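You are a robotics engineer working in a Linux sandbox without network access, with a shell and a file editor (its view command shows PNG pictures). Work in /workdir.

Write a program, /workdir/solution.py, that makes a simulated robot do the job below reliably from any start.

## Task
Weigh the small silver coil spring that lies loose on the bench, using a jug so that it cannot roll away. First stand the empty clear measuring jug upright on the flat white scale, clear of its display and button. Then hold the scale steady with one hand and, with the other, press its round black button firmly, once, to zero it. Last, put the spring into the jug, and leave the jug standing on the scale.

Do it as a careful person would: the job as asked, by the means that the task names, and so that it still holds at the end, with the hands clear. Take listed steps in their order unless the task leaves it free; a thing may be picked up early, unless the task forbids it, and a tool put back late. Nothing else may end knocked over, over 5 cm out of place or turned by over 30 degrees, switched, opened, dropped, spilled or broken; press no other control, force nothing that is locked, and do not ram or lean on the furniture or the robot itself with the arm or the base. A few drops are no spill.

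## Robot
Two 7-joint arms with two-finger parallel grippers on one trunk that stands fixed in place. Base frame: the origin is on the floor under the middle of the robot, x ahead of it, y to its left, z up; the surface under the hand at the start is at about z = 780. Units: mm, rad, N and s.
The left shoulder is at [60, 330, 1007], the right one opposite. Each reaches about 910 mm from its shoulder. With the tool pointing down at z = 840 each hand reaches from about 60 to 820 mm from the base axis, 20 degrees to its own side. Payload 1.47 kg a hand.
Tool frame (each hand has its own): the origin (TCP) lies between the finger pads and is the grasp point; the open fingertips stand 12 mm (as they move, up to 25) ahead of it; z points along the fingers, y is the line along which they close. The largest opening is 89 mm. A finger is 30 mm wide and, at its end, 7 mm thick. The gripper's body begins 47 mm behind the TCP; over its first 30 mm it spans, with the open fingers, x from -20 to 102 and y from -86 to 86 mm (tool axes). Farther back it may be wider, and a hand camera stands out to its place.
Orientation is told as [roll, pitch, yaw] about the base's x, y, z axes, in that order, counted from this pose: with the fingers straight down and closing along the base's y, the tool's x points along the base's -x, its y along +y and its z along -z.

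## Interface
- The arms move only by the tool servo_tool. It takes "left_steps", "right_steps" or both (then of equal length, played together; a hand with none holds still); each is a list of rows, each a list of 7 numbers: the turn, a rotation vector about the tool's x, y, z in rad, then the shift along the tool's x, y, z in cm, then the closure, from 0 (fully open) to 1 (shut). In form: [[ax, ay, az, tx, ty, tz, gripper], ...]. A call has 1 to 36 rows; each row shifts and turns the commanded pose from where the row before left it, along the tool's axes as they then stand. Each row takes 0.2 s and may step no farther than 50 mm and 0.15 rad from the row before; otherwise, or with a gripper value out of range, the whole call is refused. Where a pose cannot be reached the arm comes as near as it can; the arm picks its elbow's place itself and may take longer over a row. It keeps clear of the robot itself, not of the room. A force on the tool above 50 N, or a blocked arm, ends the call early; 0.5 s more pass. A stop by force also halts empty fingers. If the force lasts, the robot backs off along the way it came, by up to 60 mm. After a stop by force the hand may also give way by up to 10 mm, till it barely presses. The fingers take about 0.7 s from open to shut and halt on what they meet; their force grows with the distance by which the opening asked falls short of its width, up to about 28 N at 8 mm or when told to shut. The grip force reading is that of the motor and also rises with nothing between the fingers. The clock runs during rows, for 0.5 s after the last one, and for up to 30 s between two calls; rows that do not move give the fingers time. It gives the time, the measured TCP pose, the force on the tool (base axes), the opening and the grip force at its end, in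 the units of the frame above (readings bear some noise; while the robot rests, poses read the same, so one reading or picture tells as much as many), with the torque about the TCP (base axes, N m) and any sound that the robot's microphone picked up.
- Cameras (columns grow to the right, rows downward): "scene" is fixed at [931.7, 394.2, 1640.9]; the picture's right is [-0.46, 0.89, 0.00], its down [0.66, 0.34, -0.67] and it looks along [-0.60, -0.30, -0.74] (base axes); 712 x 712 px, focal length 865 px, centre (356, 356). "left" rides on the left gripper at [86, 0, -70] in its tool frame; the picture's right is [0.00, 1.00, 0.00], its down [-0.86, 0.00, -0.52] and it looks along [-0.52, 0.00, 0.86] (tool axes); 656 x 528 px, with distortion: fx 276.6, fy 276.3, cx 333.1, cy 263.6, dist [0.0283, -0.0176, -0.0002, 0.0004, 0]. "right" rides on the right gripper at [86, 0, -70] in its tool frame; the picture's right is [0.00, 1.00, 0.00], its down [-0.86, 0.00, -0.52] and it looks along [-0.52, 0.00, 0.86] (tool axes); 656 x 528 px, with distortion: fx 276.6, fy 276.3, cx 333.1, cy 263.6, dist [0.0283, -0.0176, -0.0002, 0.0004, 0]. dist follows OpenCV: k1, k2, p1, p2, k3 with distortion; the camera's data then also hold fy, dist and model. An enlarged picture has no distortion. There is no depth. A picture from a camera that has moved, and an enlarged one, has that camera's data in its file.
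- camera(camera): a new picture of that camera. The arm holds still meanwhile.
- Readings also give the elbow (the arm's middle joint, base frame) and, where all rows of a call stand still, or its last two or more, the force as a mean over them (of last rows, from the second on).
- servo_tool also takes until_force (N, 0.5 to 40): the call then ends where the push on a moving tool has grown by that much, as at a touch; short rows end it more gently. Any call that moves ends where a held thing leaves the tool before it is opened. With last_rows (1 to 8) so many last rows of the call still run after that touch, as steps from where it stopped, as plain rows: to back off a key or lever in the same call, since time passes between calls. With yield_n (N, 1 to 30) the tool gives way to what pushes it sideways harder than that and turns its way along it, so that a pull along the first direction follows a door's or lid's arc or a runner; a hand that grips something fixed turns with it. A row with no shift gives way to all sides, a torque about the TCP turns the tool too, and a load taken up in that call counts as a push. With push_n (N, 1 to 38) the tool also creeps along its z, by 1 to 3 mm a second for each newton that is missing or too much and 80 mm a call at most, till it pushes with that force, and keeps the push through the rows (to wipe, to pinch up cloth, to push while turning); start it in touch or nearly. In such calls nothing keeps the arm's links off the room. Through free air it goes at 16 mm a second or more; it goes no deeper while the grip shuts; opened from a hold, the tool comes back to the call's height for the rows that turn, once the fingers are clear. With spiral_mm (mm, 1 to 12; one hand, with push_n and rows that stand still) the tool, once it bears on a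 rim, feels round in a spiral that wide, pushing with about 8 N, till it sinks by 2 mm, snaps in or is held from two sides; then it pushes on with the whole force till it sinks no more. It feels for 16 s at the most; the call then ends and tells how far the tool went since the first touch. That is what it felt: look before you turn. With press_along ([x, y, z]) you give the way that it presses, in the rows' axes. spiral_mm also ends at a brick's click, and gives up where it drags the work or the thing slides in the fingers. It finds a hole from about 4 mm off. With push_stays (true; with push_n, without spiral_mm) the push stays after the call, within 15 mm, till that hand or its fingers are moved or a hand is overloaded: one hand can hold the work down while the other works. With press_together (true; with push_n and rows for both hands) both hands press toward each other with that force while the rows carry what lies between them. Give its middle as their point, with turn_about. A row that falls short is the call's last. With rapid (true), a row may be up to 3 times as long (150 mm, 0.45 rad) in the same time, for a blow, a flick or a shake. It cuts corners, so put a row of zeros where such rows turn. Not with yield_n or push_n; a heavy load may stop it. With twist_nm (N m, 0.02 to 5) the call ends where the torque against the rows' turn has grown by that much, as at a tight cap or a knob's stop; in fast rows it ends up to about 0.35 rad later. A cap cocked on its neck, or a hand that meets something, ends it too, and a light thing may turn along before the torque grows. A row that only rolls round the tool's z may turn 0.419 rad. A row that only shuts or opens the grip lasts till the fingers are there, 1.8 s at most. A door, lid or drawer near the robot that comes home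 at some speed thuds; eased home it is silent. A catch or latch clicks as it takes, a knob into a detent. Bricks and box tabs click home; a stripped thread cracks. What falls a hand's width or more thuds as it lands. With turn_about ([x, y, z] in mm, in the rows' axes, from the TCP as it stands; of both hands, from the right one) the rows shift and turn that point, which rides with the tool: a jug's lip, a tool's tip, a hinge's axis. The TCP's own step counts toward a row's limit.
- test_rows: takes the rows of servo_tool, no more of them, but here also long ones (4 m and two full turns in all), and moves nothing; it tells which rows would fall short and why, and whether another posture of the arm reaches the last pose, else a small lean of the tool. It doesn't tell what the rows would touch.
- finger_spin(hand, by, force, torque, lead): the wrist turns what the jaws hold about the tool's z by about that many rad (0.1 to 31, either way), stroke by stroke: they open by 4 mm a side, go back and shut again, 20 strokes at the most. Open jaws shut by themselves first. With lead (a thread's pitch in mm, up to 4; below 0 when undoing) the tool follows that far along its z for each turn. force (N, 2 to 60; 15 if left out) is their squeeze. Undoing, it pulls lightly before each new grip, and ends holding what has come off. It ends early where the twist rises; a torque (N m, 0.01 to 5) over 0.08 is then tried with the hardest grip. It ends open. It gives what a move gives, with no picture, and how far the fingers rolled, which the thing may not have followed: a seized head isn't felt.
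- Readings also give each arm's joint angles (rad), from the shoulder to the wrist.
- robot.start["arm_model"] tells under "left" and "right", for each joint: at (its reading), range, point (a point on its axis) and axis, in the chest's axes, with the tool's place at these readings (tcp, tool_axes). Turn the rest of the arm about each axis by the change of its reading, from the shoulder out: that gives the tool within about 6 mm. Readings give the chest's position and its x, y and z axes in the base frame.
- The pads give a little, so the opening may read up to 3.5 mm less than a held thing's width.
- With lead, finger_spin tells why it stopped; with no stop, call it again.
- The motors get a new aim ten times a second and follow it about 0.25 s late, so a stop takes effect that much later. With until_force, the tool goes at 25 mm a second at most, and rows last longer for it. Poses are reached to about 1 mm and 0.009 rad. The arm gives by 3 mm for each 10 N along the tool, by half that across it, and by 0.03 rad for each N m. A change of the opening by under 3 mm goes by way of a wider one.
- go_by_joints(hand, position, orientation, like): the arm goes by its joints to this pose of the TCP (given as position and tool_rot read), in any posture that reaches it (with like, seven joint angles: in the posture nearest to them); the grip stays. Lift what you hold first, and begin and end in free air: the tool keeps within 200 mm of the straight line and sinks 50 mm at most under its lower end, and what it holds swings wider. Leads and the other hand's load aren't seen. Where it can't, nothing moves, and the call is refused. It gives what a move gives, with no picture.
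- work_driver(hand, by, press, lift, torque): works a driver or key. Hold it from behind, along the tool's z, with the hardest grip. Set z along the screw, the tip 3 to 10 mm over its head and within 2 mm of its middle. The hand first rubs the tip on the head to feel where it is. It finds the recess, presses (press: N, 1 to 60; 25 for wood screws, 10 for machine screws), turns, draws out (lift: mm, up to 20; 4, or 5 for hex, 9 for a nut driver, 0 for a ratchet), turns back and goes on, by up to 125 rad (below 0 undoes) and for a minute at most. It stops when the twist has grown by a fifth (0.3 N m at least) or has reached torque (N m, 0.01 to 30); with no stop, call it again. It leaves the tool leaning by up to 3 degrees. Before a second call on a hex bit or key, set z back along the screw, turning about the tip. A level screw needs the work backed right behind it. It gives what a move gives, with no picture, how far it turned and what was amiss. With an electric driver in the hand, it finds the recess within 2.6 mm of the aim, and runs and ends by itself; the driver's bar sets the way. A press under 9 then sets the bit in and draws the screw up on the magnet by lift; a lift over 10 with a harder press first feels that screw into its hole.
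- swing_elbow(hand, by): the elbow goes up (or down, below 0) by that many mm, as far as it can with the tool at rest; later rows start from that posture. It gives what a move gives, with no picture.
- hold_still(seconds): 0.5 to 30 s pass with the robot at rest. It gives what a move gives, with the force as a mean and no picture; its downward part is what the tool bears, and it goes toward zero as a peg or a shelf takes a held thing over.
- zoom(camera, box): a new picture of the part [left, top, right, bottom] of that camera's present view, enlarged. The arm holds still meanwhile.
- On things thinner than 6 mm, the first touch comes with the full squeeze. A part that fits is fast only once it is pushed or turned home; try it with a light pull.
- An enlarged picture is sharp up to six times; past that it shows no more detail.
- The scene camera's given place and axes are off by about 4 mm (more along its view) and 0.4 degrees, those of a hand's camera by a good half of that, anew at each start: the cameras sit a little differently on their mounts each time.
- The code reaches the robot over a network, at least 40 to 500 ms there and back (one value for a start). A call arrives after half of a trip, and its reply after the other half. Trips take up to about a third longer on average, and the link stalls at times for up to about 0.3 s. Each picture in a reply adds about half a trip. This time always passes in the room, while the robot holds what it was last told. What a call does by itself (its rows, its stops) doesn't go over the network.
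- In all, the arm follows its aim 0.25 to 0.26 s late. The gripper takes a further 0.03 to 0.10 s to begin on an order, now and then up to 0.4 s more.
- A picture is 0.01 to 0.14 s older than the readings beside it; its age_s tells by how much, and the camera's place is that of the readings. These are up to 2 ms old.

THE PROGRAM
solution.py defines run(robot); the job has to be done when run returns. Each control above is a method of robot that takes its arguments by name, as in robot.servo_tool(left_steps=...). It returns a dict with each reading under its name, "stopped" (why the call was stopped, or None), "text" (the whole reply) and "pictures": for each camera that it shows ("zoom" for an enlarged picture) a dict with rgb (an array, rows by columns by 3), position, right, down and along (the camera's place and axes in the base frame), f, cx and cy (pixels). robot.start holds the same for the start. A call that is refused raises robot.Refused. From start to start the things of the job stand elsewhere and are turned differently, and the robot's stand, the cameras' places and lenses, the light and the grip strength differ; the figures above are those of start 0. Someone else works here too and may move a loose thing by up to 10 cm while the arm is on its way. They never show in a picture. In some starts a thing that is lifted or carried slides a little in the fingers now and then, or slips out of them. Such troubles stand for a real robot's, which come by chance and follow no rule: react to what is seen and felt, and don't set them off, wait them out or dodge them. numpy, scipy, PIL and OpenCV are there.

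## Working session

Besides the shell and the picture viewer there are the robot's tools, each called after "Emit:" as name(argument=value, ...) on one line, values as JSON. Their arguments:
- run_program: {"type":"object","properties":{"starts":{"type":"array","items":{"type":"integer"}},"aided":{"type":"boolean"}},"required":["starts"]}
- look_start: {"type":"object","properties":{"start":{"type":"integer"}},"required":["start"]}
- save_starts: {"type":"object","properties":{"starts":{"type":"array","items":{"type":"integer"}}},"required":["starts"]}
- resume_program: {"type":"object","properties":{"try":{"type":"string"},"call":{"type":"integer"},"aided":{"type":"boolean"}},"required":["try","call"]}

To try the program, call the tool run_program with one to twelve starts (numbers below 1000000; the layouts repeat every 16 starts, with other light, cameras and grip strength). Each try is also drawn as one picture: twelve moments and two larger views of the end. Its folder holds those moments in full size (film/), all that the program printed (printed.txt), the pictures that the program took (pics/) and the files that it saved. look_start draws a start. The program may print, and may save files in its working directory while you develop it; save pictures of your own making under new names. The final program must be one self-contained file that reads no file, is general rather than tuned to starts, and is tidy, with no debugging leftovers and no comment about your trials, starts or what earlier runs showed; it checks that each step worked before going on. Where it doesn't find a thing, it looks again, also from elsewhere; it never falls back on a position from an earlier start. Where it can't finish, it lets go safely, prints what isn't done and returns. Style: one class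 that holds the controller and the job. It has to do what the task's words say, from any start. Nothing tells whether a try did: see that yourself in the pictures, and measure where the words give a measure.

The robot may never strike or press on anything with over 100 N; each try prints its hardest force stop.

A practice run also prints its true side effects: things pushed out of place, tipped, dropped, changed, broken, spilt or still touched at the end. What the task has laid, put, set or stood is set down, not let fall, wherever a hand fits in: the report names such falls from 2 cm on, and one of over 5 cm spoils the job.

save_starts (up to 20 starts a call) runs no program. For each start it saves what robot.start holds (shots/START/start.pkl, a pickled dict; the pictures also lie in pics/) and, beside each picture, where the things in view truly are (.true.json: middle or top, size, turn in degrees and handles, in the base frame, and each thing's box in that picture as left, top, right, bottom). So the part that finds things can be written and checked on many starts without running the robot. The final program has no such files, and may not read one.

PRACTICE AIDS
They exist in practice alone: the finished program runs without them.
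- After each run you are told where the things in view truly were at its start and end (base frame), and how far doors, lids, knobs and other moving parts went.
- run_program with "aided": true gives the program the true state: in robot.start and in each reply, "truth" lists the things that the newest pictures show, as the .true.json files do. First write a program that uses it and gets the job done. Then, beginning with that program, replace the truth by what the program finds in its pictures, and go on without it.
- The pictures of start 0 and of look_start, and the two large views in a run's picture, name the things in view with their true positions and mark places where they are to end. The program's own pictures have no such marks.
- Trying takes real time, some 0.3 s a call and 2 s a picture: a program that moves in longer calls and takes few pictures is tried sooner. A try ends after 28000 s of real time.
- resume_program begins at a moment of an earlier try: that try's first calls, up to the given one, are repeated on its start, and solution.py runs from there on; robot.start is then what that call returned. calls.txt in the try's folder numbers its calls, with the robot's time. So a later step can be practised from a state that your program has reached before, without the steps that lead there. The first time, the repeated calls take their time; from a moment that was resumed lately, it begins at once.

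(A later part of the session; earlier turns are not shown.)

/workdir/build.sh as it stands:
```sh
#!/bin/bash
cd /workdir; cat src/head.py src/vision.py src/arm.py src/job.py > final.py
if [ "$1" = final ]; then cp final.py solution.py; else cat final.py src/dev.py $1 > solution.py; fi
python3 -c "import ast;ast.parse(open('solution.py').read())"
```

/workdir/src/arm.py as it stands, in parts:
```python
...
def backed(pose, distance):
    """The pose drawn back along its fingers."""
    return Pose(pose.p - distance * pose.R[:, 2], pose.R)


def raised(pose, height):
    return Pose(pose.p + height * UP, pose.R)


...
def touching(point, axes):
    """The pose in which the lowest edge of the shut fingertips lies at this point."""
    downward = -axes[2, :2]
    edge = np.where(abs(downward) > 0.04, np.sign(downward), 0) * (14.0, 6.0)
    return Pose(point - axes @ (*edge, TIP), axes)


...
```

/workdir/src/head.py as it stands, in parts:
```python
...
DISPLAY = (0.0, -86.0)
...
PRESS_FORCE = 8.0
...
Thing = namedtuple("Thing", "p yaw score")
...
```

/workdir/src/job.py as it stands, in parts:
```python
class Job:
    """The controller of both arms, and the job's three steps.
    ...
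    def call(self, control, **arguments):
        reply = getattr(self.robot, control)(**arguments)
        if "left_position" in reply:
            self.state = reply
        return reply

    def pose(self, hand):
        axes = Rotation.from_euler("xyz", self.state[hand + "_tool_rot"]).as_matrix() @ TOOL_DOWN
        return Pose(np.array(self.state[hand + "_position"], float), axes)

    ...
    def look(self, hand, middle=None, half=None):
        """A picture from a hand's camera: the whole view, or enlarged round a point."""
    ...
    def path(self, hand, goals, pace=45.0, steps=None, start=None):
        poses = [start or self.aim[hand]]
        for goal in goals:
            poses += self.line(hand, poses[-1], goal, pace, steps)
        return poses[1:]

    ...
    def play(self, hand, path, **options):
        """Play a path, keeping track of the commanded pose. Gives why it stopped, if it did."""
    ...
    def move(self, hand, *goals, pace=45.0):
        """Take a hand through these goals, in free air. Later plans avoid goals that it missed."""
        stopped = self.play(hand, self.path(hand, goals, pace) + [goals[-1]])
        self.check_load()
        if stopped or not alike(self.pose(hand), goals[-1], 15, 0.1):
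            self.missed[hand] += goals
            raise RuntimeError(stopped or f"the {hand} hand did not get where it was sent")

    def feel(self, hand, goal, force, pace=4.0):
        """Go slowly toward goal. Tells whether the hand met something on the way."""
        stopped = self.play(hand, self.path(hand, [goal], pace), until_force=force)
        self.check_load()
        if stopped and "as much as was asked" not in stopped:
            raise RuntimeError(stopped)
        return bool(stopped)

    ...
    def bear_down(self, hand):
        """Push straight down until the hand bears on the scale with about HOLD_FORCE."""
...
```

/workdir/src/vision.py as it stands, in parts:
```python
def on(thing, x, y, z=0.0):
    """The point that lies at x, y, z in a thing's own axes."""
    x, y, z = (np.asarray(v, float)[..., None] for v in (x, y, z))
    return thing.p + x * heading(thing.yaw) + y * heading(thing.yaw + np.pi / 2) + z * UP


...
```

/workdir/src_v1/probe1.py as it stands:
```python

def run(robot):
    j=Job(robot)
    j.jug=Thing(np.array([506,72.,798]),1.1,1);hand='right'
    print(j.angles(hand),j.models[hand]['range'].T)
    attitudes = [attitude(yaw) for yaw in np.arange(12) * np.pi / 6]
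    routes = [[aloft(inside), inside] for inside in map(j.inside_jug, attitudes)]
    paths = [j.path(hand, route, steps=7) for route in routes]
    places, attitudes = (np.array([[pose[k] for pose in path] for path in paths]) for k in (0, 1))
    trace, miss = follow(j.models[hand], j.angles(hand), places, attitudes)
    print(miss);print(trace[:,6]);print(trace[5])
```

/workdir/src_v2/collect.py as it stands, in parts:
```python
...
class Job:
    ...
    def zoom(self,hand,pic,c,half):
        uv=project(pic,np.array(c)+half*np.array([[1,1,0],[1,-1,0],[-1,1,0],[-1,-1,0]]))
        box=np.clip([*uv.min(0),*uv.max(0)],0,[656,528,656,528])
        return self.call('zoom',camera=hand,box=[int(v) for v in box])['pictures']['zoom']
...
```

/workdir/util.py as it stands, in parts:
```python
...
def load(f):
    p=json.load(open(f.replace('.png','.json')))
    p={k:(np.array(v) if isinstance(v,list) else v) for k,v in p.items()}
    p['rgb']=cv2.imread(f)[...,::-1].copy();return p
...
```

View /workdir/m.png

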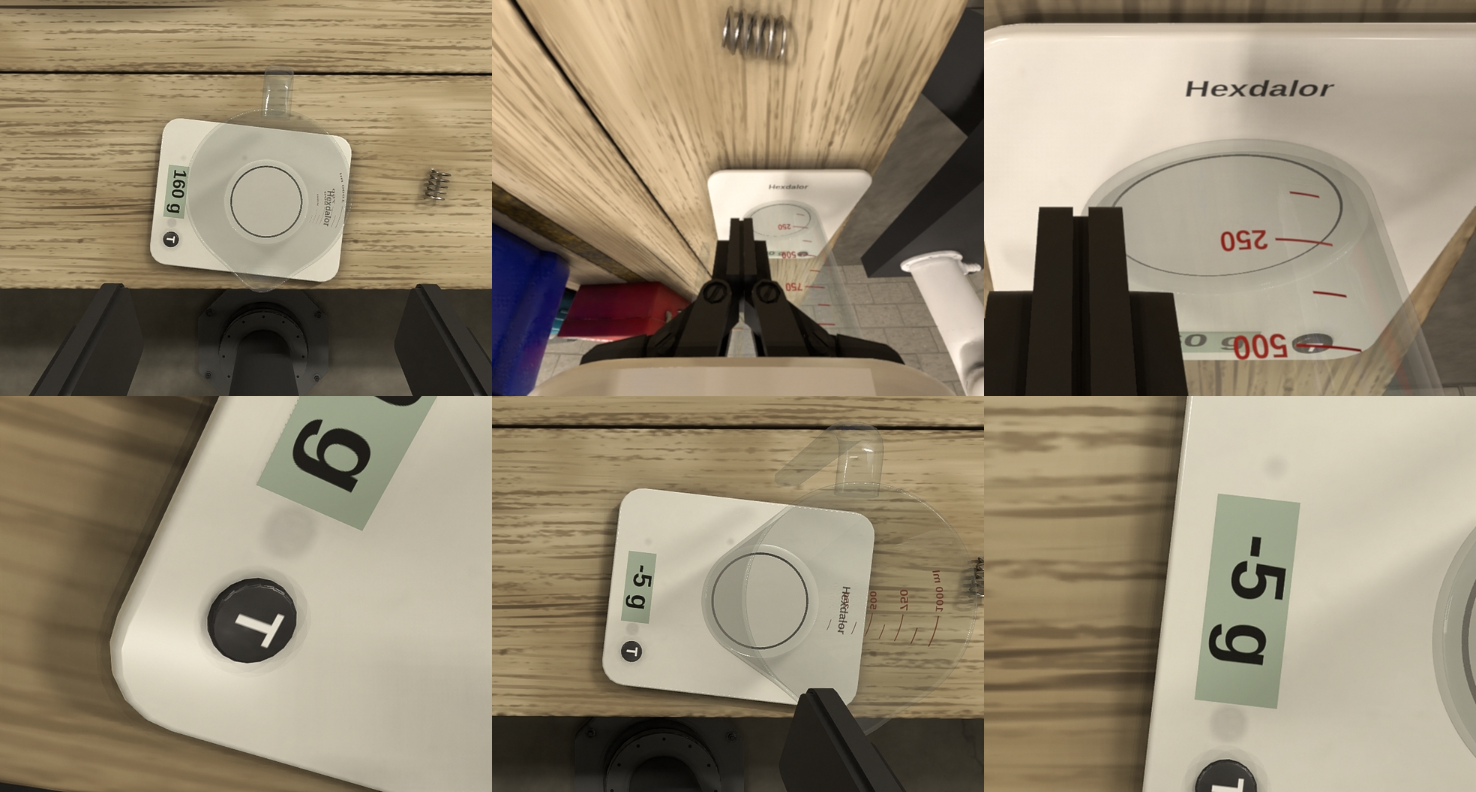

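```bash
cd /workdir && sed -n 60,76p runs/021_start7008/calls.txt | cut -c1-260; cat src/probe1.py; cat ed.py; cat pic.py
```

```text
60 92.8 s servo_tool
61 92.9 s camera
62 93.2 s zoom
63 95.4 s servo_tool
64 97.4 s servo_tool
65 98.6 s servo_tool
66 99.8 s servo_tool
67 102.0 s go_by_joints
68 103.0 s servo_tool
69 105.3 s servo_tool
70 105.4 s zoom
71 107.7 s servo_tool
72 111.3 s servo_tool
73 113.7 s servo_tool
74 115.9 s go_by_joints
75 116.9 s servo_tool
76 119.8 s servo_tool


def run(robot):
    j=Job(robot)
    h='right'
    a=j.aim[h]
    for d in ((0,0,-84),(0,0,-30),(30,0,-84),(0,-40,-84),(0,-80,-84),(76,-41,-207)):
        r=robot.test_rows(right_steps=j.rows(h,j.path(h,[Pose(a.p+np.array(d,float),a.R)],20)))
        print(d,r['text'][:600], [k for k in r if k not in('text',)][:12])
    r=robot.servo_tool(right_steps=j.rows(h,j.path(h,[raised(a,-84)],20)))
    print(r['text'])
    robot.camera(camera='scene')
def sub(f,a,b,n=1):
    s=open(f).read(); assert s.count(a)>=1,(f,a)
    if n==1: assert s.count(a)==1,(f,a,s.count(a))
    open(f,'w').write(s.replace(a,b))
def between(f,a,b,new):
    s=open(f).read(); assert s.count(a)==1,(f,a,s.count(a)); i=s.index(a); k=s.index(b,i+1) if b else len(s)
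    open(f,'w').write(s[:i]+new+s[k:])
H,V,A,J='src/head.py','src/vision.py','src/arm.py','src/job.py'
import sys,glob,re
def picfile(run,n):
    """picture file taken by logged call #n"""
    k=0
    for l in open(run+'/log.txt'):
        m=re.match(r'#(\d+) t\S+ (camera|zoom)',l)
        if m:
            if int(m.group(1))==n: break
            k+=1
    fs=[f for f in sorted(glob.glob(run+'/pics/*.png')) if '/000_' not in f]
    return fs[k]
def before(run,key):
    n=None;out=[]
    for l in open(run+'/log.txt'):
        m=re.match(r'#(\d+) t\S+ (camera|zoom)',l)
        if m:n=int(m.group(1))
        if key in l and n: out.append((picfile(run,n),l.strip()))
    return out
```

```bash
cd /workdir && cat > src/probe2.py <<'EOF'


def run(robot):
    j=Job(robot)
    j.closure={'left':1.0,'right':1.0}
    j.scale=Thing(np.array([458.,14.4,798.]),np.radians(173),1)
    def show(tag):
        print(tag,j.state['time'],'R',j.state['right_position'],j.state['right_contact_force'],'L',j.state['left_position'],j.state['left_contact_force'])
        j.look('left',on(j.scale,*DISPLAY),60)
    for k in range(3):
        j.call('hold_still',seconds=0.7); show('hold')
    R=j.aim['left'].R
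    touch=touching(np.array([411.3,110.6,801.]),R)
    j.move('left',backed(raised(touch,9),25),raised(touch,9),pace=10)
    show('near')
    stroke=j.path('left',[raised(touch,-15)],pace=2)
    stroke+=[raised(stroke[-1],9),raised(stroke[-1],18)]
    j.play('left',stroke,until_force=PRESS_FORCE,last_rows=2)
    print(j.state['text'])
    j.move('left',backed(j.aim['left'],50),pace=25)
    for k in range(2):
        j.call('hold_still',seconds=0.7); show('after')
    j.move('right',backed(j.aim['right'],50),pace=25)
    for k in range(1):
        j.call('hold_still',seconds=0.7); show('free')
EOF
./build.sh src/probe2.py
```

```text
(no output)
```

Emit:
resume_program(try="021_start7008", call=69, aided=true)

```text
start 7008: the program ran to its end; ended at 123 s after 19 calls; force stops 0; side effects: none; picture: runs/022_start7008/film.png
truly, at the start (base frame, mm): measuring jug middle [562.0, 341.0, 852.0], turned 57.0 degrees; parts scale pan top [455.0, 0.0, 798.0], turned 174.0 degrees; parts scale middle [457.0, 18.0, 789.0], turned 174.0 degrees; parts scale tare button middle [412.0, 109.0, 799.0], slid to -0.0 (shut 0.0, open 2.0); coil spring middle [475.0, -201.0, 791.0], turned -14.0 degrees
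truly, at the end (base frame, mm): measuring jug middle [470.0, -1.0, 870.0], turned -5.0 degrees; parts scale pan top [455.0, 0.0, 798.0], turned 174.0 degrees; parts scale middle [457.0, 18.0, 789.0], turned 174.0 degrees; parts scale tare button middle [412.0, 109.0, 799.0], slid to -0.0 (shut 0.0, open 2.0); coil spring middle [475.0, -201.0, 791.0], turned -14.0 degrees; thread tape spool middle [551.0, -320.0, 787.0], turned -90.0 degrees; inner red case latch middle [742.0, 375.0, 864.0], turned to 0.0 degrees (shut 0.0, open 110.0)
truly, parts that move: parts scale tare button slides from 0 (shut) to 2 (open) mm: -0 at the start, -0 to -0 on the way, -0 at the end; bit case latch turns from 0 (shut) to 100 (open) degrees: -0 at the start, -0 to -0 on the way, -0 at the end; bit case lid turns from 0 (shut) to 100 (open) degrees: -0 at the start, -0 to -0 on the way, -0 at the end; inner red case latch turns from 0 (shut) to 110 (open) degrees: 0 at the start, 0 to 0 on the way, 0 at the end; red case lid turns from 0 (shut) to 100 (open) degrees: -0 at the start, -0 to -0 on the way, -0 at the end; carton end flap turns from -70 (shut) to 40 (open) degrees: -0.1 at the start, -0.1 to -0.1 on the way, -0.1 at the end; carton top flap turns from -60 (shut) to 65 (open) degrees: 0 at the start, 0 to 0 on the way, 0 at the end; outer red case latch turns from 0 (shut) to 110 (open) degrees: 0 at the start, 0 to 0 on the way, 0 at the end
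hold 107.0 R [494.3, -109.7, 818.8] [-6.0, -2.8, 8.1] L [403.9, 128.0, 893.9] [-0.2, 0.6, -0.3]
hold 108.4 R [494.3, -109.7, 818.8] [-4.9, -2.0, 8.1] L [403.9, 128.0, 893.9] [0.3, -1.1, 0.5]
hold 109.9 R [494.3, -109.7, 818.8] [-5.1, -1.8, 7.9] L [403.9, 128.0, 893.9] [-0.8, 0.5, -1.1]
near 112.3 R [494.3, -109.7, 818.8] [-4.3, -2.1, 8.1] L [411.8, 111.6, 835.0] [0.1, -0.3, -0.2]
time: 115.8
left_position: [412.7, 111.9, 840.0]
left_tool_rot: [0.258, 0.001, -2.768]
left_contact_force: [-0.1, -0.6, 0.0]
left_moment: [0.02, 0.02, -0.01]
left_opening: 0.0
left_grip_force: 17.8
left_joint angles: [0.463, -0.066, 0.059, 2.59, 0.391, 0.442, 0.557]
left_elbow: [85.8, 313.8, 1303.7]
right_position: [494.3, -109.7, 818.9]
right_tool_rot: [0.0, -0.37, 1.463]
right_contact_force: [0.7, 0.0, -0.6]
right_moment: [0.0, -0.01, -0.01]
right_opening: 0.2
right_grip_force: 18.4
right_joint angles: [0.251, 0.216, 0.14, 2.302, 0.614, 0.527, 1.545]
right_elbow: [167.3, -296.7, 1282.3]
left joints allow a turn about the tool's z of: [3.665, -2.443]
a touch in row 9; it went on from row 14
chest position: [-0.0, -0.0, 1006.8]
chest axes: [[1.0, 0.0, 0.0], [0.0, 1.0, 0.0], [0.0, 0.0, 1.0]]
heard: click
after 118.3 R [494.3, -109.7, 818.9] [0.2, -0.1, 0.0] L [407.5, 124.2, 888.8] [-0.3, -1.1, -0.4]
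after 119.8 R [494.3, -109.7, 818.9] [-0.9, -1.3, -0.2] L [407.5, 124.2, 888.9] [0.2, 0.2, 0.8]
free 122.5 R [492.1, -127.3, 864.7] [-0.7, 0.4, -0.3] L [407.5, 124.1, 888.9] [0.0, 0.8, -0.6]
```

```bash
cd /workdir && ls runs/022_start7008/pics; python3 -c "
import cv2,numpy as np,glob
fs=sorted(glob.glob('runs/022_start7008/pics/*zoom.png'))
ims=[cv2.resize(cv2.imread(f),(328,264)) for f in fs]
while len(ims)%4: ims.append(ims[0]*0)
cv2.imwrite('m.png',np.vstack([np.hstack(ims[i:i+4]) for i in range(0,len(ims),4)]))
"
```

```text
086_left.json
086_left.png
087_right.json
087_right.png
089_zoom.json
089_zoom.png
091_zoom.json
091_zoom.png
093_zoom.json
093_zoom.png
096_zoom.json
096_zoom.png
101_zoom.json
101_zoom.png
103_zoom.json
103_zoom.png
106_zoom.json
106_zoom.png
```

View /workdir/m.png

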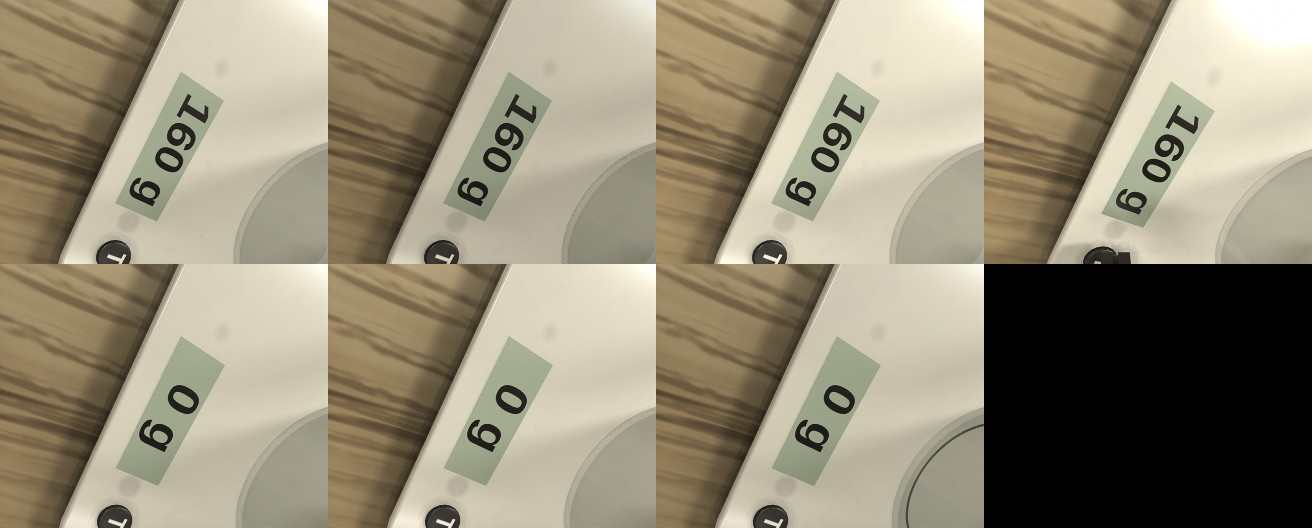

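```bash
cd /workdir && cat > src/probe2.py <<'EOF'


def run(robot):
    j=Job(robot)
    j.closure={'left':1.0,'right':1.0}
    j.scale=Thing(np.array([458.,14.4,798.]),np.radians(173),1)
    def show(tag,pic=True):
        print(tag,j.state['time'],'R',j.state['right_position'],j.state['right_contact_force'],'L',j.state['left_position'],j.state['left_contact_force'],'click' in j.state['text'],j.state['stopped'])
        if pic: j.look('left',on(j.scale,*DISPLAY),45)
    R=j.aim['left'].R
    rng=np.random.default_rng(0)
    touch=touching(np.array([410.8,110.3,801.]),R)
    j.move('left',backed(raised(touch,9),25),raised(touch,12),pace=10)
    show('near',0)
    j.play('left',j.path('left',[raised(touch,8)],pace=2),until_force=8)
    show('free until_force',0)
    for k in range(24):
        j.move('left',raised(touch,9+rng.uniform(-1,1)),pace=10)
        j.aim['right']=j.pose('right')
        j.bear_down('right')
        show(' held',0)
        stroke=j.path('left',[raised(touch,-15)],pace=2)
        stroke+=[raised(stroke[-1],9),raised(stroke[-1],18)]
        j.play('left',stroke,until_force=PRESS_FORCE,last_rows=2)
        show('press %d'%k)
EOF
./build.sh src/probe2.py
```

```text
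(no output)
```

Emit:
resume_program(try="021_start7008", call=69)

```text
start 7008: the program crashed; ended at 172 s after 50 calls; force stops 0; side effects: scale is still touched; picture: runs/023_start7008/film.png
truly, at the start (base frame, mm): measuring jug middle [562.0, 341.0, 852.0], turned 57.0 degrees; parts scale pan top [455.0, 0.0, 798.0], turned 174.0 degrees; parts scale middle [457.0, 18.0, 789.0], turned 174.0 degrees; parts scale tare button middle [412.0, 109.0, 799.0], slid to -0.0 (shut 0.0, open 2.0); coil spring middle [475.0, -201.0, 791.0], turned -14.0 degrees
truly, at the end (base frame, mm): measuring jug middle [470.0, -1.0, 870.0], turned -5.0 degrees; parts scale pan top [455.0, 0.0, 798.0], turned 174.0 degrees; parts scale middle [457.0, 18.0, 789.0], turned 174.0 degrees; parts scale tare button middle [412.0, 109.0, 799.0], slid to -0.0 (shut 0.0, open 2.0); coil spring middle [475.0, -201.0, 791.0], turned -14.0 degrees; thread tape spool middle [551.0, -320.0, 787.0], turned -90.0 degrees; inner red case latch middle [742.0, 375.0, 864.0], turned to 0.0 degrees (shut 0.0, open 110.0)
truly, parts that move: parts scale tare button slides from 0 (shut) to 2 (open) mm: -0 at the start, -0 to -0 on the way, -0 at the end; inner red case latch turns from 0 (shut) to 110 (open) degrees: 0 at the start, 0 to 0 on the way, 0 at the end

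 held 131.2 R [494.8, -110.0, 818.6] [-3.9, -2.2, 9.8] L [411.0, 110.5, 834.1] [0.2, -0.5, -0.1] False None
press 3 134.4 R [494.8, -110.0, 818.7] [0.8, -0.1, -0.1] L [410.1, 110.9, 841.0] [-0.1, -0.1, -0.8] True None
 held 139.2 R [494.8, -110.2, 818.8] [-5.2, -2.0, 10.9] L [409.9, 110.9, 835.6] [0.0, -0.4, -0.1] False None
press 4 142.8 R [494.8, -110.3, 818.8] [0.1, -0.5, 1.0] L [410.3, 110.7, 840.5] [-0.4, 0.5, 0.6] True None
 held 147.8 R [495.1, -110.4, 818.7] [-5.1, -3.1, 9.7] L [410.6, 110.2, 836.1] [-0.2, -0.1, -0.6] False None
press 5 151.4 R [495.0, -110.4, 818.8] [0.1, -0.2, 0.5] L [411.4, 111.3, 839.6] [0.2, 0.7, 0.6] True None
 held 155.0 R [495.1, -110.5, 818.7] [-3.3, -1.5, 7.8] L [411.2, 110.8, 834.7] [-0.3, 0.5, 0.1] False None
press 6 158.6 R [495.1, -110.5, 818.7] [-0.4, -0.4, -0.4] L [410.2, 110.3, 841.4] [0.2, 0.5, -0.4] True None
 held 162.2 R [495.2, -110.6, 818.6] [-4.1, -2.1, 8.2] L [411.8, 111.1, 833.3] [0.5, 0.1, 0.4] False None
press 7 165.4 R [495.1, -110.6, 818.7] [0.4, 0.3, -0.3] L [410.3, 111.8, 842.7] [-0.8, 0.2, -1.0] True None
 held 169.0 R [495.3, -110.6, 818.6] [-4.0, -1.6, 8.1] L [413.4, 112.2, 827.0] [-0.2, -0.4, -0.8] False None
press 8 171.3 R [495.2, -110.6, 818.7] [0.0, 0.1, -0.6] L [405.7, 103.2, 862.0] [1.1, 0.5, -0.4] True None
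Traceback (most recent call last):
  File "solution.py", line 1496, in run
    j.move('left',raised(touch,9+rng.uniform(-1,1)),pace=10)
    ~~~~~~^^^^^^^^^^^^^^^^^^^^^^^^^^^^^^^^^^^^^^^^^^^^^^^^^^
  File "solution.py", line 1438, in g
    try: r=f(self,*a,**k)
           ~^^^^^^^^^^^^^
  File "solution.py", line 832, in move
    stopped = self.play(hand, self.path(hand, goals, pace) + [goals[-1]])
  File "solution.py", line 807, in play
    reply = self.call("servo_tool", **{hand + "_steps": self.rows(hand, part)}, **options)
  File "solution.py", line 1446, in _c
    try: r=_call(self,control,**k)
           ~~~~~^^^^^^^^^^^^^^^^^^
  File "solution.py", line 735, in call
    reply = getattr(self.robot, control)(**arguments)
Refused: row 1 steps farther than a row can; nothing moved
```

```bash
cd /workdir && cat > zm.py <<'EOF'
import cv2,numpy as np,glob,sys
fs=sorted(glob.glob('runs/%s_*/pics/*zoom.png'%sys.argv[1]))
ims=[cv2.resize(cv2.imread(f),(164,132)) for f in fs]
while len(ims)%8: ims.append(ims[0]*0)
cv2.imwrite('m.png',np.vstack([np.hstack(ims[i:i+8]) for i in range(0,len(ims),8)]))
EOF
python3 zm.py 023
```

```text
(no output)
```

View /workdir/m.png

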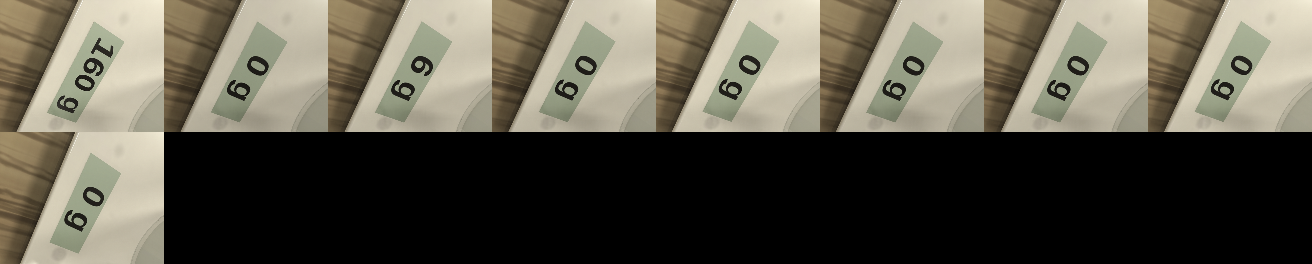

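```bash
cd /workdir && head -14 runs/023_start7008/printed.txt; grep -v "^   move" runs/023_start7008/log.txt | cut -c1-200 | head -60; python3 -c "
import json,glob
for f in sorted(glob.glob('runs/023_start7008/pics/*zoom.json')): print(f[-14:], {k:v for k,v in json.load(open(f)).items() if 'age' in k})
"
```

```text
near 107.9 R [494.3, -109.7, 818.8] [-5.3, -1.6, 8.1] L [411.9, 111.0, 838.0] [-1.1, -0.2, 0.3] False None
free until_force 109.1 R [494.3, -109.7, 818.8] [-4.9, -1.5, 8.8] L [411.2, 111.1, 833.4] [-0.3, 0.0, -0.6] False None
 held 110.1 R [494.3, -109.7, 818.8] [-5.9, -1.6, 8.5] L [412.2, 110.8, 834.8] [0.4, -0.8, 0.6] False None
press 0 113.6 R [494.3, -109.7, 818.9] [-0.3, -0.2, 0.5] L [411.9, 111.5, 839.9] [0.2, -0.1, -0.6] True None
 held 117.2 R [494.6, -109.8, 818.8] [-4.9, -1.7, 8.2] L [410.3, 110.5, 833.5] [-0.5, -0.8, 0.5] False None
press 1 120.6 R [494.7, -109.8, 818.8] [0.1, 0.7, 0.1] L [410.2, 110.5, 840.4] [-0.1, 0.1, -0.5] True None
 held 124.3 R [494.8, -109.9, 818.7] [-4.2, -2.1, 7.8] L [410.2, 110.5, 833.6] [-0.8, -0.9, -1.0] False None
press 2 127.6 R [494.8, -109.9, 818.8] [-1.0, 0.0, 0.4] L [411.8, 110.3, 840.7] [0.4, 0.1, 0.2] True None
 held 131.2 R [494.8, -110.0, 818.6] [-3.9, -2.2, 9.8] L [411.0, 110.5, 834.1] [0.2, -0.5, -0.1] False None
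press 3 134.4 R [494.8, -110.0, 818.7] [0.8, -0.1, -0.1] L [410.1, 110.9, 841.0] [-0.1, -0.1, -0.8] True None
 held 139.2 R [494.8, -110.2, 818.8] [-5.2, -2.0, 10.9] L [409.9, 110.9, 835.6] [0.0, -0.4, -0.1] False None
press 4 142.8 R [494.8, -110.3, 818.8] [0.1, -0.5, 1.0] L [410.3, 110.7, 840.5] [-0.4, 0.5, 0.6] True None
 held 147.8 R [495.1, -110.4, 818.7] [-5.1, -3.1, 9.7] L [410.6, 110.2, 836.1] [-0.2, -0.1, -0.6] False None
press 5 151.4 R [495.0, -110.4, 818.8] [0.1, -0.2, 0.5] L [411.4, 111.3, 839.6] [0.2, 0.7, 0.6] True None
#1 t107.9 servo_tool  left [411.9, 111.0, 838.0] F[-1.1, -0.2, 0.3] o0.0
#2 t109.1 servo_tool  left [411.2, 111.1, 833.4] F[-0.3, 0.0, -0.6] o0.0
#3 t110.1 servo_tool  left [412.2, 110.8, 834.8] F[0.4, -0.8, 0.6] o0.0
#4 t113.6 servo_tool  left [411.9, 111.5, 839.9] F[0.2, -0.1, -0.6] o0.0 a touch in row 10; it went on from row 14 heard: click
#5 tNone zoom left
#6 t114.8 servo_tool  left [410.7, 110.4, 833.1] F[-0.7, -1.1, 0.7] o0.0
#7 t116.0 servo_tool  right [494.4, -109.7, 818.8] F[-2.8, -0.5, 6.6] o0.2
#8 t117.2 servo_tool  right [494.6, -109.8, 818.8] F[-4.9, -1.7, 8.2] o0.2
#9 t120.6 servo_tool  left [410.2, 110.5, 840.4] F[-0.1, 0.1, -0.5] o0.0 a touch in row 10; it went on from row 13 heard: click
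#10 tNone zoom left
#11 t121.8 servo_tool  left [410.2, 110.4, 833.3] F[-0.4, -0.1, -0.1] o0.0
#12 t123.0 servo_tool  right [494.8, -109.9, 818.8] F[-1.7, -0.3, 4.7] o0.2
#13 t124.3 servo_tool  right [494.8, -109.9, 818.7] F[-4.2, -2.1, 7.8] o0.2
#14 t127.6 servo_tool  left [411.8, 110.3, 840.7] F[0.4, 0.1, 0.2] o0.0 a touch in row 9; it went on from row 13 heard: click
#15 tNone zoom left
#16 t128.8 servo_tool  left [411.1, 110.5, 833.9] F[0.1, 0.8, 0.1] o0.0
#17 t130.0 servo_tool  right [494.8, -110.0, 818.7] F[-2.0, -0.8, 5.0] o0.2
#18 t131.2 servo_tool  right [494.8, -110.0, 818.6] F[-3.9, -2.2, 9.8] o0.2
#19 t134.4 servo_tool  left [410.1, 110.9, 841.0] F[-0.1, -0.1, -0.8] o0.0 a touch in row 8; it went on from row 13 heard: click
#20 tNone zoom left
#21 t135.6 servo_tool  left [410.0, 110.9, 835.4] F[1.3, 0.2, 0.7] o0.0
#22 t136.8 servo_tool  right [494.8, -110.2, 818.8] F[-3.3, -1.1, 6.2] o0.2
#23 t138.0 servo_tool  right [494.8, -110.2, 818.8] F[-4.2, -1.4, 7.5] o0.2
#24 t139.2 servo_tool  right [494.8, -110.2, 818.8] F[-5.2, -2.0, 10.9] o0.2
#25 t142.8 servo_tool  left [410.3, 110.7, 840.5] F[-0.4, 0.5, 0.6] o0.0 a touch in row 10; it went on from row 14 heard: click
#26 tNone zoom left
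#27 t144.1 servo_tool  left [410.7, 110.2, 835.8] F[-0.3, -0.5, 0.8] o0.0
#28 t145.3 servo_tool  right [495.1, -110.3, 818.7] F[-5.3, -1.0, 7.0] o0.2
#29 t146.5 servo_tool  right [495.1, -110.3, 818.7] F[-3.8, -1.6, 7.3] o0.2
#30 t147.8 servo_tool  right [495.1, -110.4, 818.7] F[-5.1, -3.1, 9.7] o0.2
#31 t151.4 servo_tool  left [411.4, 111.3, 839.6] F[0.2, 0.7, 0.6] o0.0 a touch in row 10; it went on from row 14 heard: click
#32 tNone zoom left
#33 t152.6 servo_tool  left [411.2, 110.7, 834.5] F[-0.1, -0.2, 0.4] o0.0
#34 t153.8 servo_tool  right [495.1, -110.5, 818.7] F[-2.1, 0.9, 5.0] o0.2
#35 t155.0 servo_tool  right [495.1, -110.5, 818.7] F[-3.3, -1.5, 7.8] o0.2
#36 t158.6 servo_tool  left [410.2, 110.3, 841.4] F[0.2, 0.5, -0.4] o0.0 a touch in row 10; it went on from row 14 heard: click
#37 tNone zoom left
#38 t159.8 servo_tool  left [412.0, 111.1, 833.1] F[0.0, 0.9, 0.2] o0.0
#39 t161.0 servo_tool  right [495.2, -110.5, 818.6] F[-3.4, -1.4, 6.0] o0.2
#40 t162.2 servo_tool  right [495.2, -110.6, 818.6] F[-4.1, -2.1, 8.2] o0.2
#41 t165.4 servo_tool  left [410.3, 111.8, 842.7] F[-0.8, 0.2, -1.0] o0.0 a touch in row 8; it went on from row 13 heard: click
#42 tNone zoom left
#43 t166.5 servo_tool  left [413.6, 112.3, 826.8] F[0.0, 0.1, 0.4] o0.0
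#44 t167.7 servo_tool  right [495.2, -110.6, 818.6] F[-2.2, -0.7, 3.8] o0.2
#45 t169.0 servo_tool  right [495.3, -110.6, 818.6] F[-4.0, -1.6, 8.1] o0.2
#46 t171.3 servo_tool  left [405.7, 103.2, 862.0] F[1.1, 0.5, -0.4] o0.0 a touch in row 4; it went on from row 10 heard: click
#47 tNone zoom left
#48 t- REFUSED servo_tool row 1 steps farther than a row can; nothing moved
!! move Refused('row 1 steps farther than a row can; nothing moved')
/093_zoom.json {'age_s': 0.132}
/099_zoom.json {'age_s': 0.114}
/105_zoom.json {'age_s': 0.121}
/111_zoom.json {'age_s': 0.105}
/118_zoom.json {'age_s': 0.131}
/125_zoom.json {'age_s': 0.103}
/131_zoom.json {'age_s': 0.102}
/137_zoom.json {'age_s': 0.102}
/143_zoom.json {'age_s': 0.12}
```

```bash
cd /workdir && cat > src/probe2.py <<'EOF'


def run(robot):
    j=Job(robot)
    j.closure={'left':1.0,'right':1.0}
    j.scale=Thing(np.array([458.,14.4,798.]),np.radians(173),1)
    def show(tag,pic=True):
        print(tag,j.state['time'],'R',j.state['right_contact_force'][2],'L',j.state['left_position'][2],j.state['left_contact_force'][2],'CLICK' if 'click' in j.state['text'] else '')
        if pic: j.look('left',on(j.scale,*DISPLAY),45)
    R=j.aim['left'].R
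    touch=touching(np.array([410.8,110.3,801.]),R)
    j.move('left',backed(raised(touch,9),25),raised(touch,4),pace=10)
    print(touch.p)
    for z in list(np.arange(0,-8.1,-0.8))+list(np.arange(-6,2,2)):
        goal=raised(touch,z)
        j.play('left',[goal]*2); j.aim['left']=goal
        show('z %.1f'%z)
EOF
./build.sh src/probe2.py
```

```text
(no output)
```

Emit:
resume_program(try="021_start7008", call=69)

```text
start 7008: the program ran to its end; ended at 126 s after 33 calls; force stops 0; side effects: scale is still touched; picture: runs/024_start7008/film.png
truly, at the start (base frame, mm): measuring jug middle [562.0, 341.0, 852.0], turned 57.0 degrees; parts scale pan top [455.0, 0.0, 798.0], turned 174.0 degrees; parts scale middle [457.0, 18.0, 789.0], turned 174.0 degrees; parts scale tare button middle [412.0, 109.0, 799.0], slid to -0.0 (shut 0.0, open 2.0); coil spring middle [475.0, -201.0, 791.0], turned -14.0 degrees
truly, at the end (base frame, mm): measuring jug middle [470.0, -1.0, 870.0], turned -5.0 degrees; parts scale pan top [455.0, 0.0, 798.0], turned 174.0 degrees; parts scale middle [457.0, 18.0, 789.0], turned 174.0 degrees; parts scale tare button middle [412.0, 109.0, 799.0], slid to -0.0 (shut 0.0, open 2.0); coil spring middle [475.0, -201.0, 791.0], turned -14.0 degrees; thread tape spool middle [551.0, -320.0, 787.0], turned -90.0 degrees; inner red case latch middle [742.0, 375.0, 864.0], turned to 0.0 degrees (shut 0.0, open 110.0)
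truly, parts that move: parts scale tare button slides from 0 (shut) to 2 (open) mm: -0 at the start, -0 to 2 on the way, -0 at the end; inner red case latch turns from 0 (shut) to 110 (open) degrees: 0 at the start, 0 to 0 on the way, 0 at the end
[410.68 110.6  825.74]
z 0.0 108.9 R 8.9 L 825.8 -0.6 
z -0.8 110.0 R 7.5 L 825.1 -1.1 
z -1.6 111.2 R 8.5 L 824.6 0.8 
z -2.4 112.4 R 9.1 L 823.8 1.0 CLICK
z -3.2 113.5 R 8.2 L 822.6 2.6 
z -4.0 114.7 R 8.4 L 822.4 4.0 
z -4.8 116.0 R 9.0 L 822.4 4.7 
z -5.6 117.1 R 9.0 L 822.4 7.1 
z -6.4 118.3 R 8.4 L 822.4 6.6 
z -7.2 119.5 R 8.1 L 822.4 9.0 
z -8.0 120.6 R 9.0 L 822.4 10.8 
z -6.0 121.8 R 9.0 L 822.4 6.7 
z -4.0 123.0 R 8.0 L 822.6 4.0 
z -2.0 124.2 R 8.4 L 823.7 1.4 
z 0.0 125.4 R 8.9 L 825.6 -0.1
```

```bash
cd /workdir && python3 zm.py 024
```

```text
(no output)
```

View /workdir/m.png

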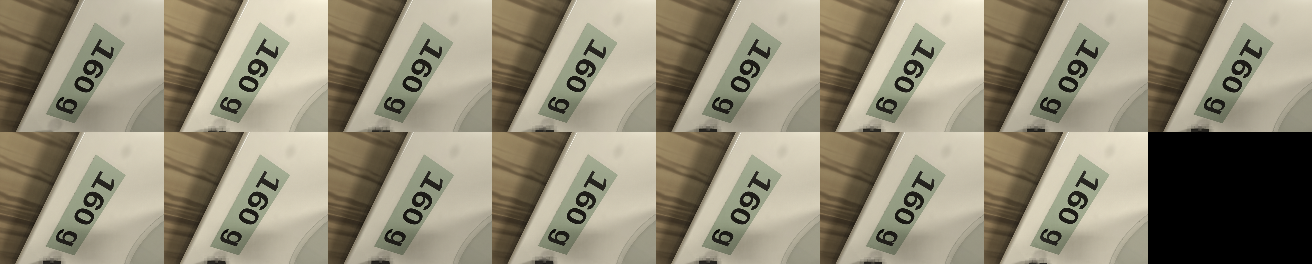

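```bash
cd /workdir && cat > src/probe2.py <<'EOF'


def run(robot):
    import time
    j=Job(robot)
    j.closure={'left':1.0,'right':1.0}
    j.scale=Thing(np.array([458.,14.4,798.]),np.radians(173),1)
    def show(tag,pic=True):
        print(tag,j.state['time'],'R',j.state['right_contact_force'][2],'L',j.state['left_position'][2],j.state['left_contact_force'][2],'CLICK' if 'click' in j.state['text'] else '')
        if pic: j.look('left',on(j.scale,*DISPLAY),45)
    R=j.aim['left'].R
    touch=touching(np.array([410.8,110.3,801.]),R)
    j.move('left',backed(raised(touch,9),25),raised(touch,9),pace=10)
    j.feel('left',raised(touch,-5),20,pace=2); show('stroke',0)
    j.bear_down('left'); show('firm',0)
    j.play('left',[raised(touch,9)]); show('up')
    for k in range(15):
        time.sleep(0.1); j.look('left',on(j.scale,*DISPLAY),45)
EOF
./build.sh src/probe2.py
```

```text
(no output)
```

Emit:
resume_program(try="021_start7008", call=69)

```text
start 7008: the program ran to its end; ended at 116 s after 22 calls; force stops 0; side effects: scale is still touched; picture: runs/025_start7008/film.png
truly, at the start (base frame, mm): measuring jug middle [562.0, 341.0, 852.0], turned 57.0 degrees; parts scale pan top [455.0, 0.0, 798.0], turned 174.0 degrees; parts scale middle [457.0, 18.0, 789.0], turned 174.0 degrees; parts scale tare button middle [412.0, 109.0, 799.0], slid to -0.0 (shut 0.0, open 2.0); coil spring middle [475.0, -201.0, 791.0], turned -14.0 degrees
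truly, at the end (base frame, mm): measuring jug middle [470.0, -1.0, 870.0], turned -5.0 degrees; parts scale pan top [455.0, 0.0, 798.0], turned 174.0 degrees; parts scale middle [457.0, 18.0, 789.0], turned 174.0 degrees; parts scale tare button middle [412.0, 109.0, 799.0], slid to -0.0 (shut 0.0, open 2.0); coil spring middle [475.0, -201.0, 791.0], turned -14.0 degrees; thread tape spool middle [551.0, -320.0, 787.0], turned -90.0 degrees; inner red case latch middle [742.0, 375.0, 864.0], turned to 0.0 degrees (shut 0.0, open 110.0)
truly, parts that move: parts scale tare button slides from 0 (shut) to 2 (open) mm: -0 at the start, -0 to 2 on the way, -0 at the end; inner red case latch turns from 0 (shut) to 110 (open) degrees: 0 at the start, 0 to 0 on the way, 0 at the end
stroke 110.1 R 8.6 L 822.6 3.1 CLICK
firm 111.3 R 8.2 L 822.5 8.6 
up 112.1 R 7.8 L 833.9 -0.5
```

```bash
cd /workdir && python3 zm.py 025; tail -20 runs/025_start7008/calls.txt | tr '\n' ';'
```

```text
72 107.9 s servo_tool;73 110.1 s servo_tool;74 111.3 s servo_tool;75 112.1 s servo_tool;76 112.2 s zoom;77 112.5 s zoom;78 112.8 s zoom;79 113.1 s zoom;80 113.3 s zoom;81 113.6 s zoom;82 113.9 s zoom;83 114.1 s zoom;84 114.4 s zoom;85 114.6 s zoom;86 114.9 s zoom;87 115.2 s zoom;88 115.4 s zoom;89 115.7 s zoom;90 116.0 s zoom;91 116.2 s zoom;
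```

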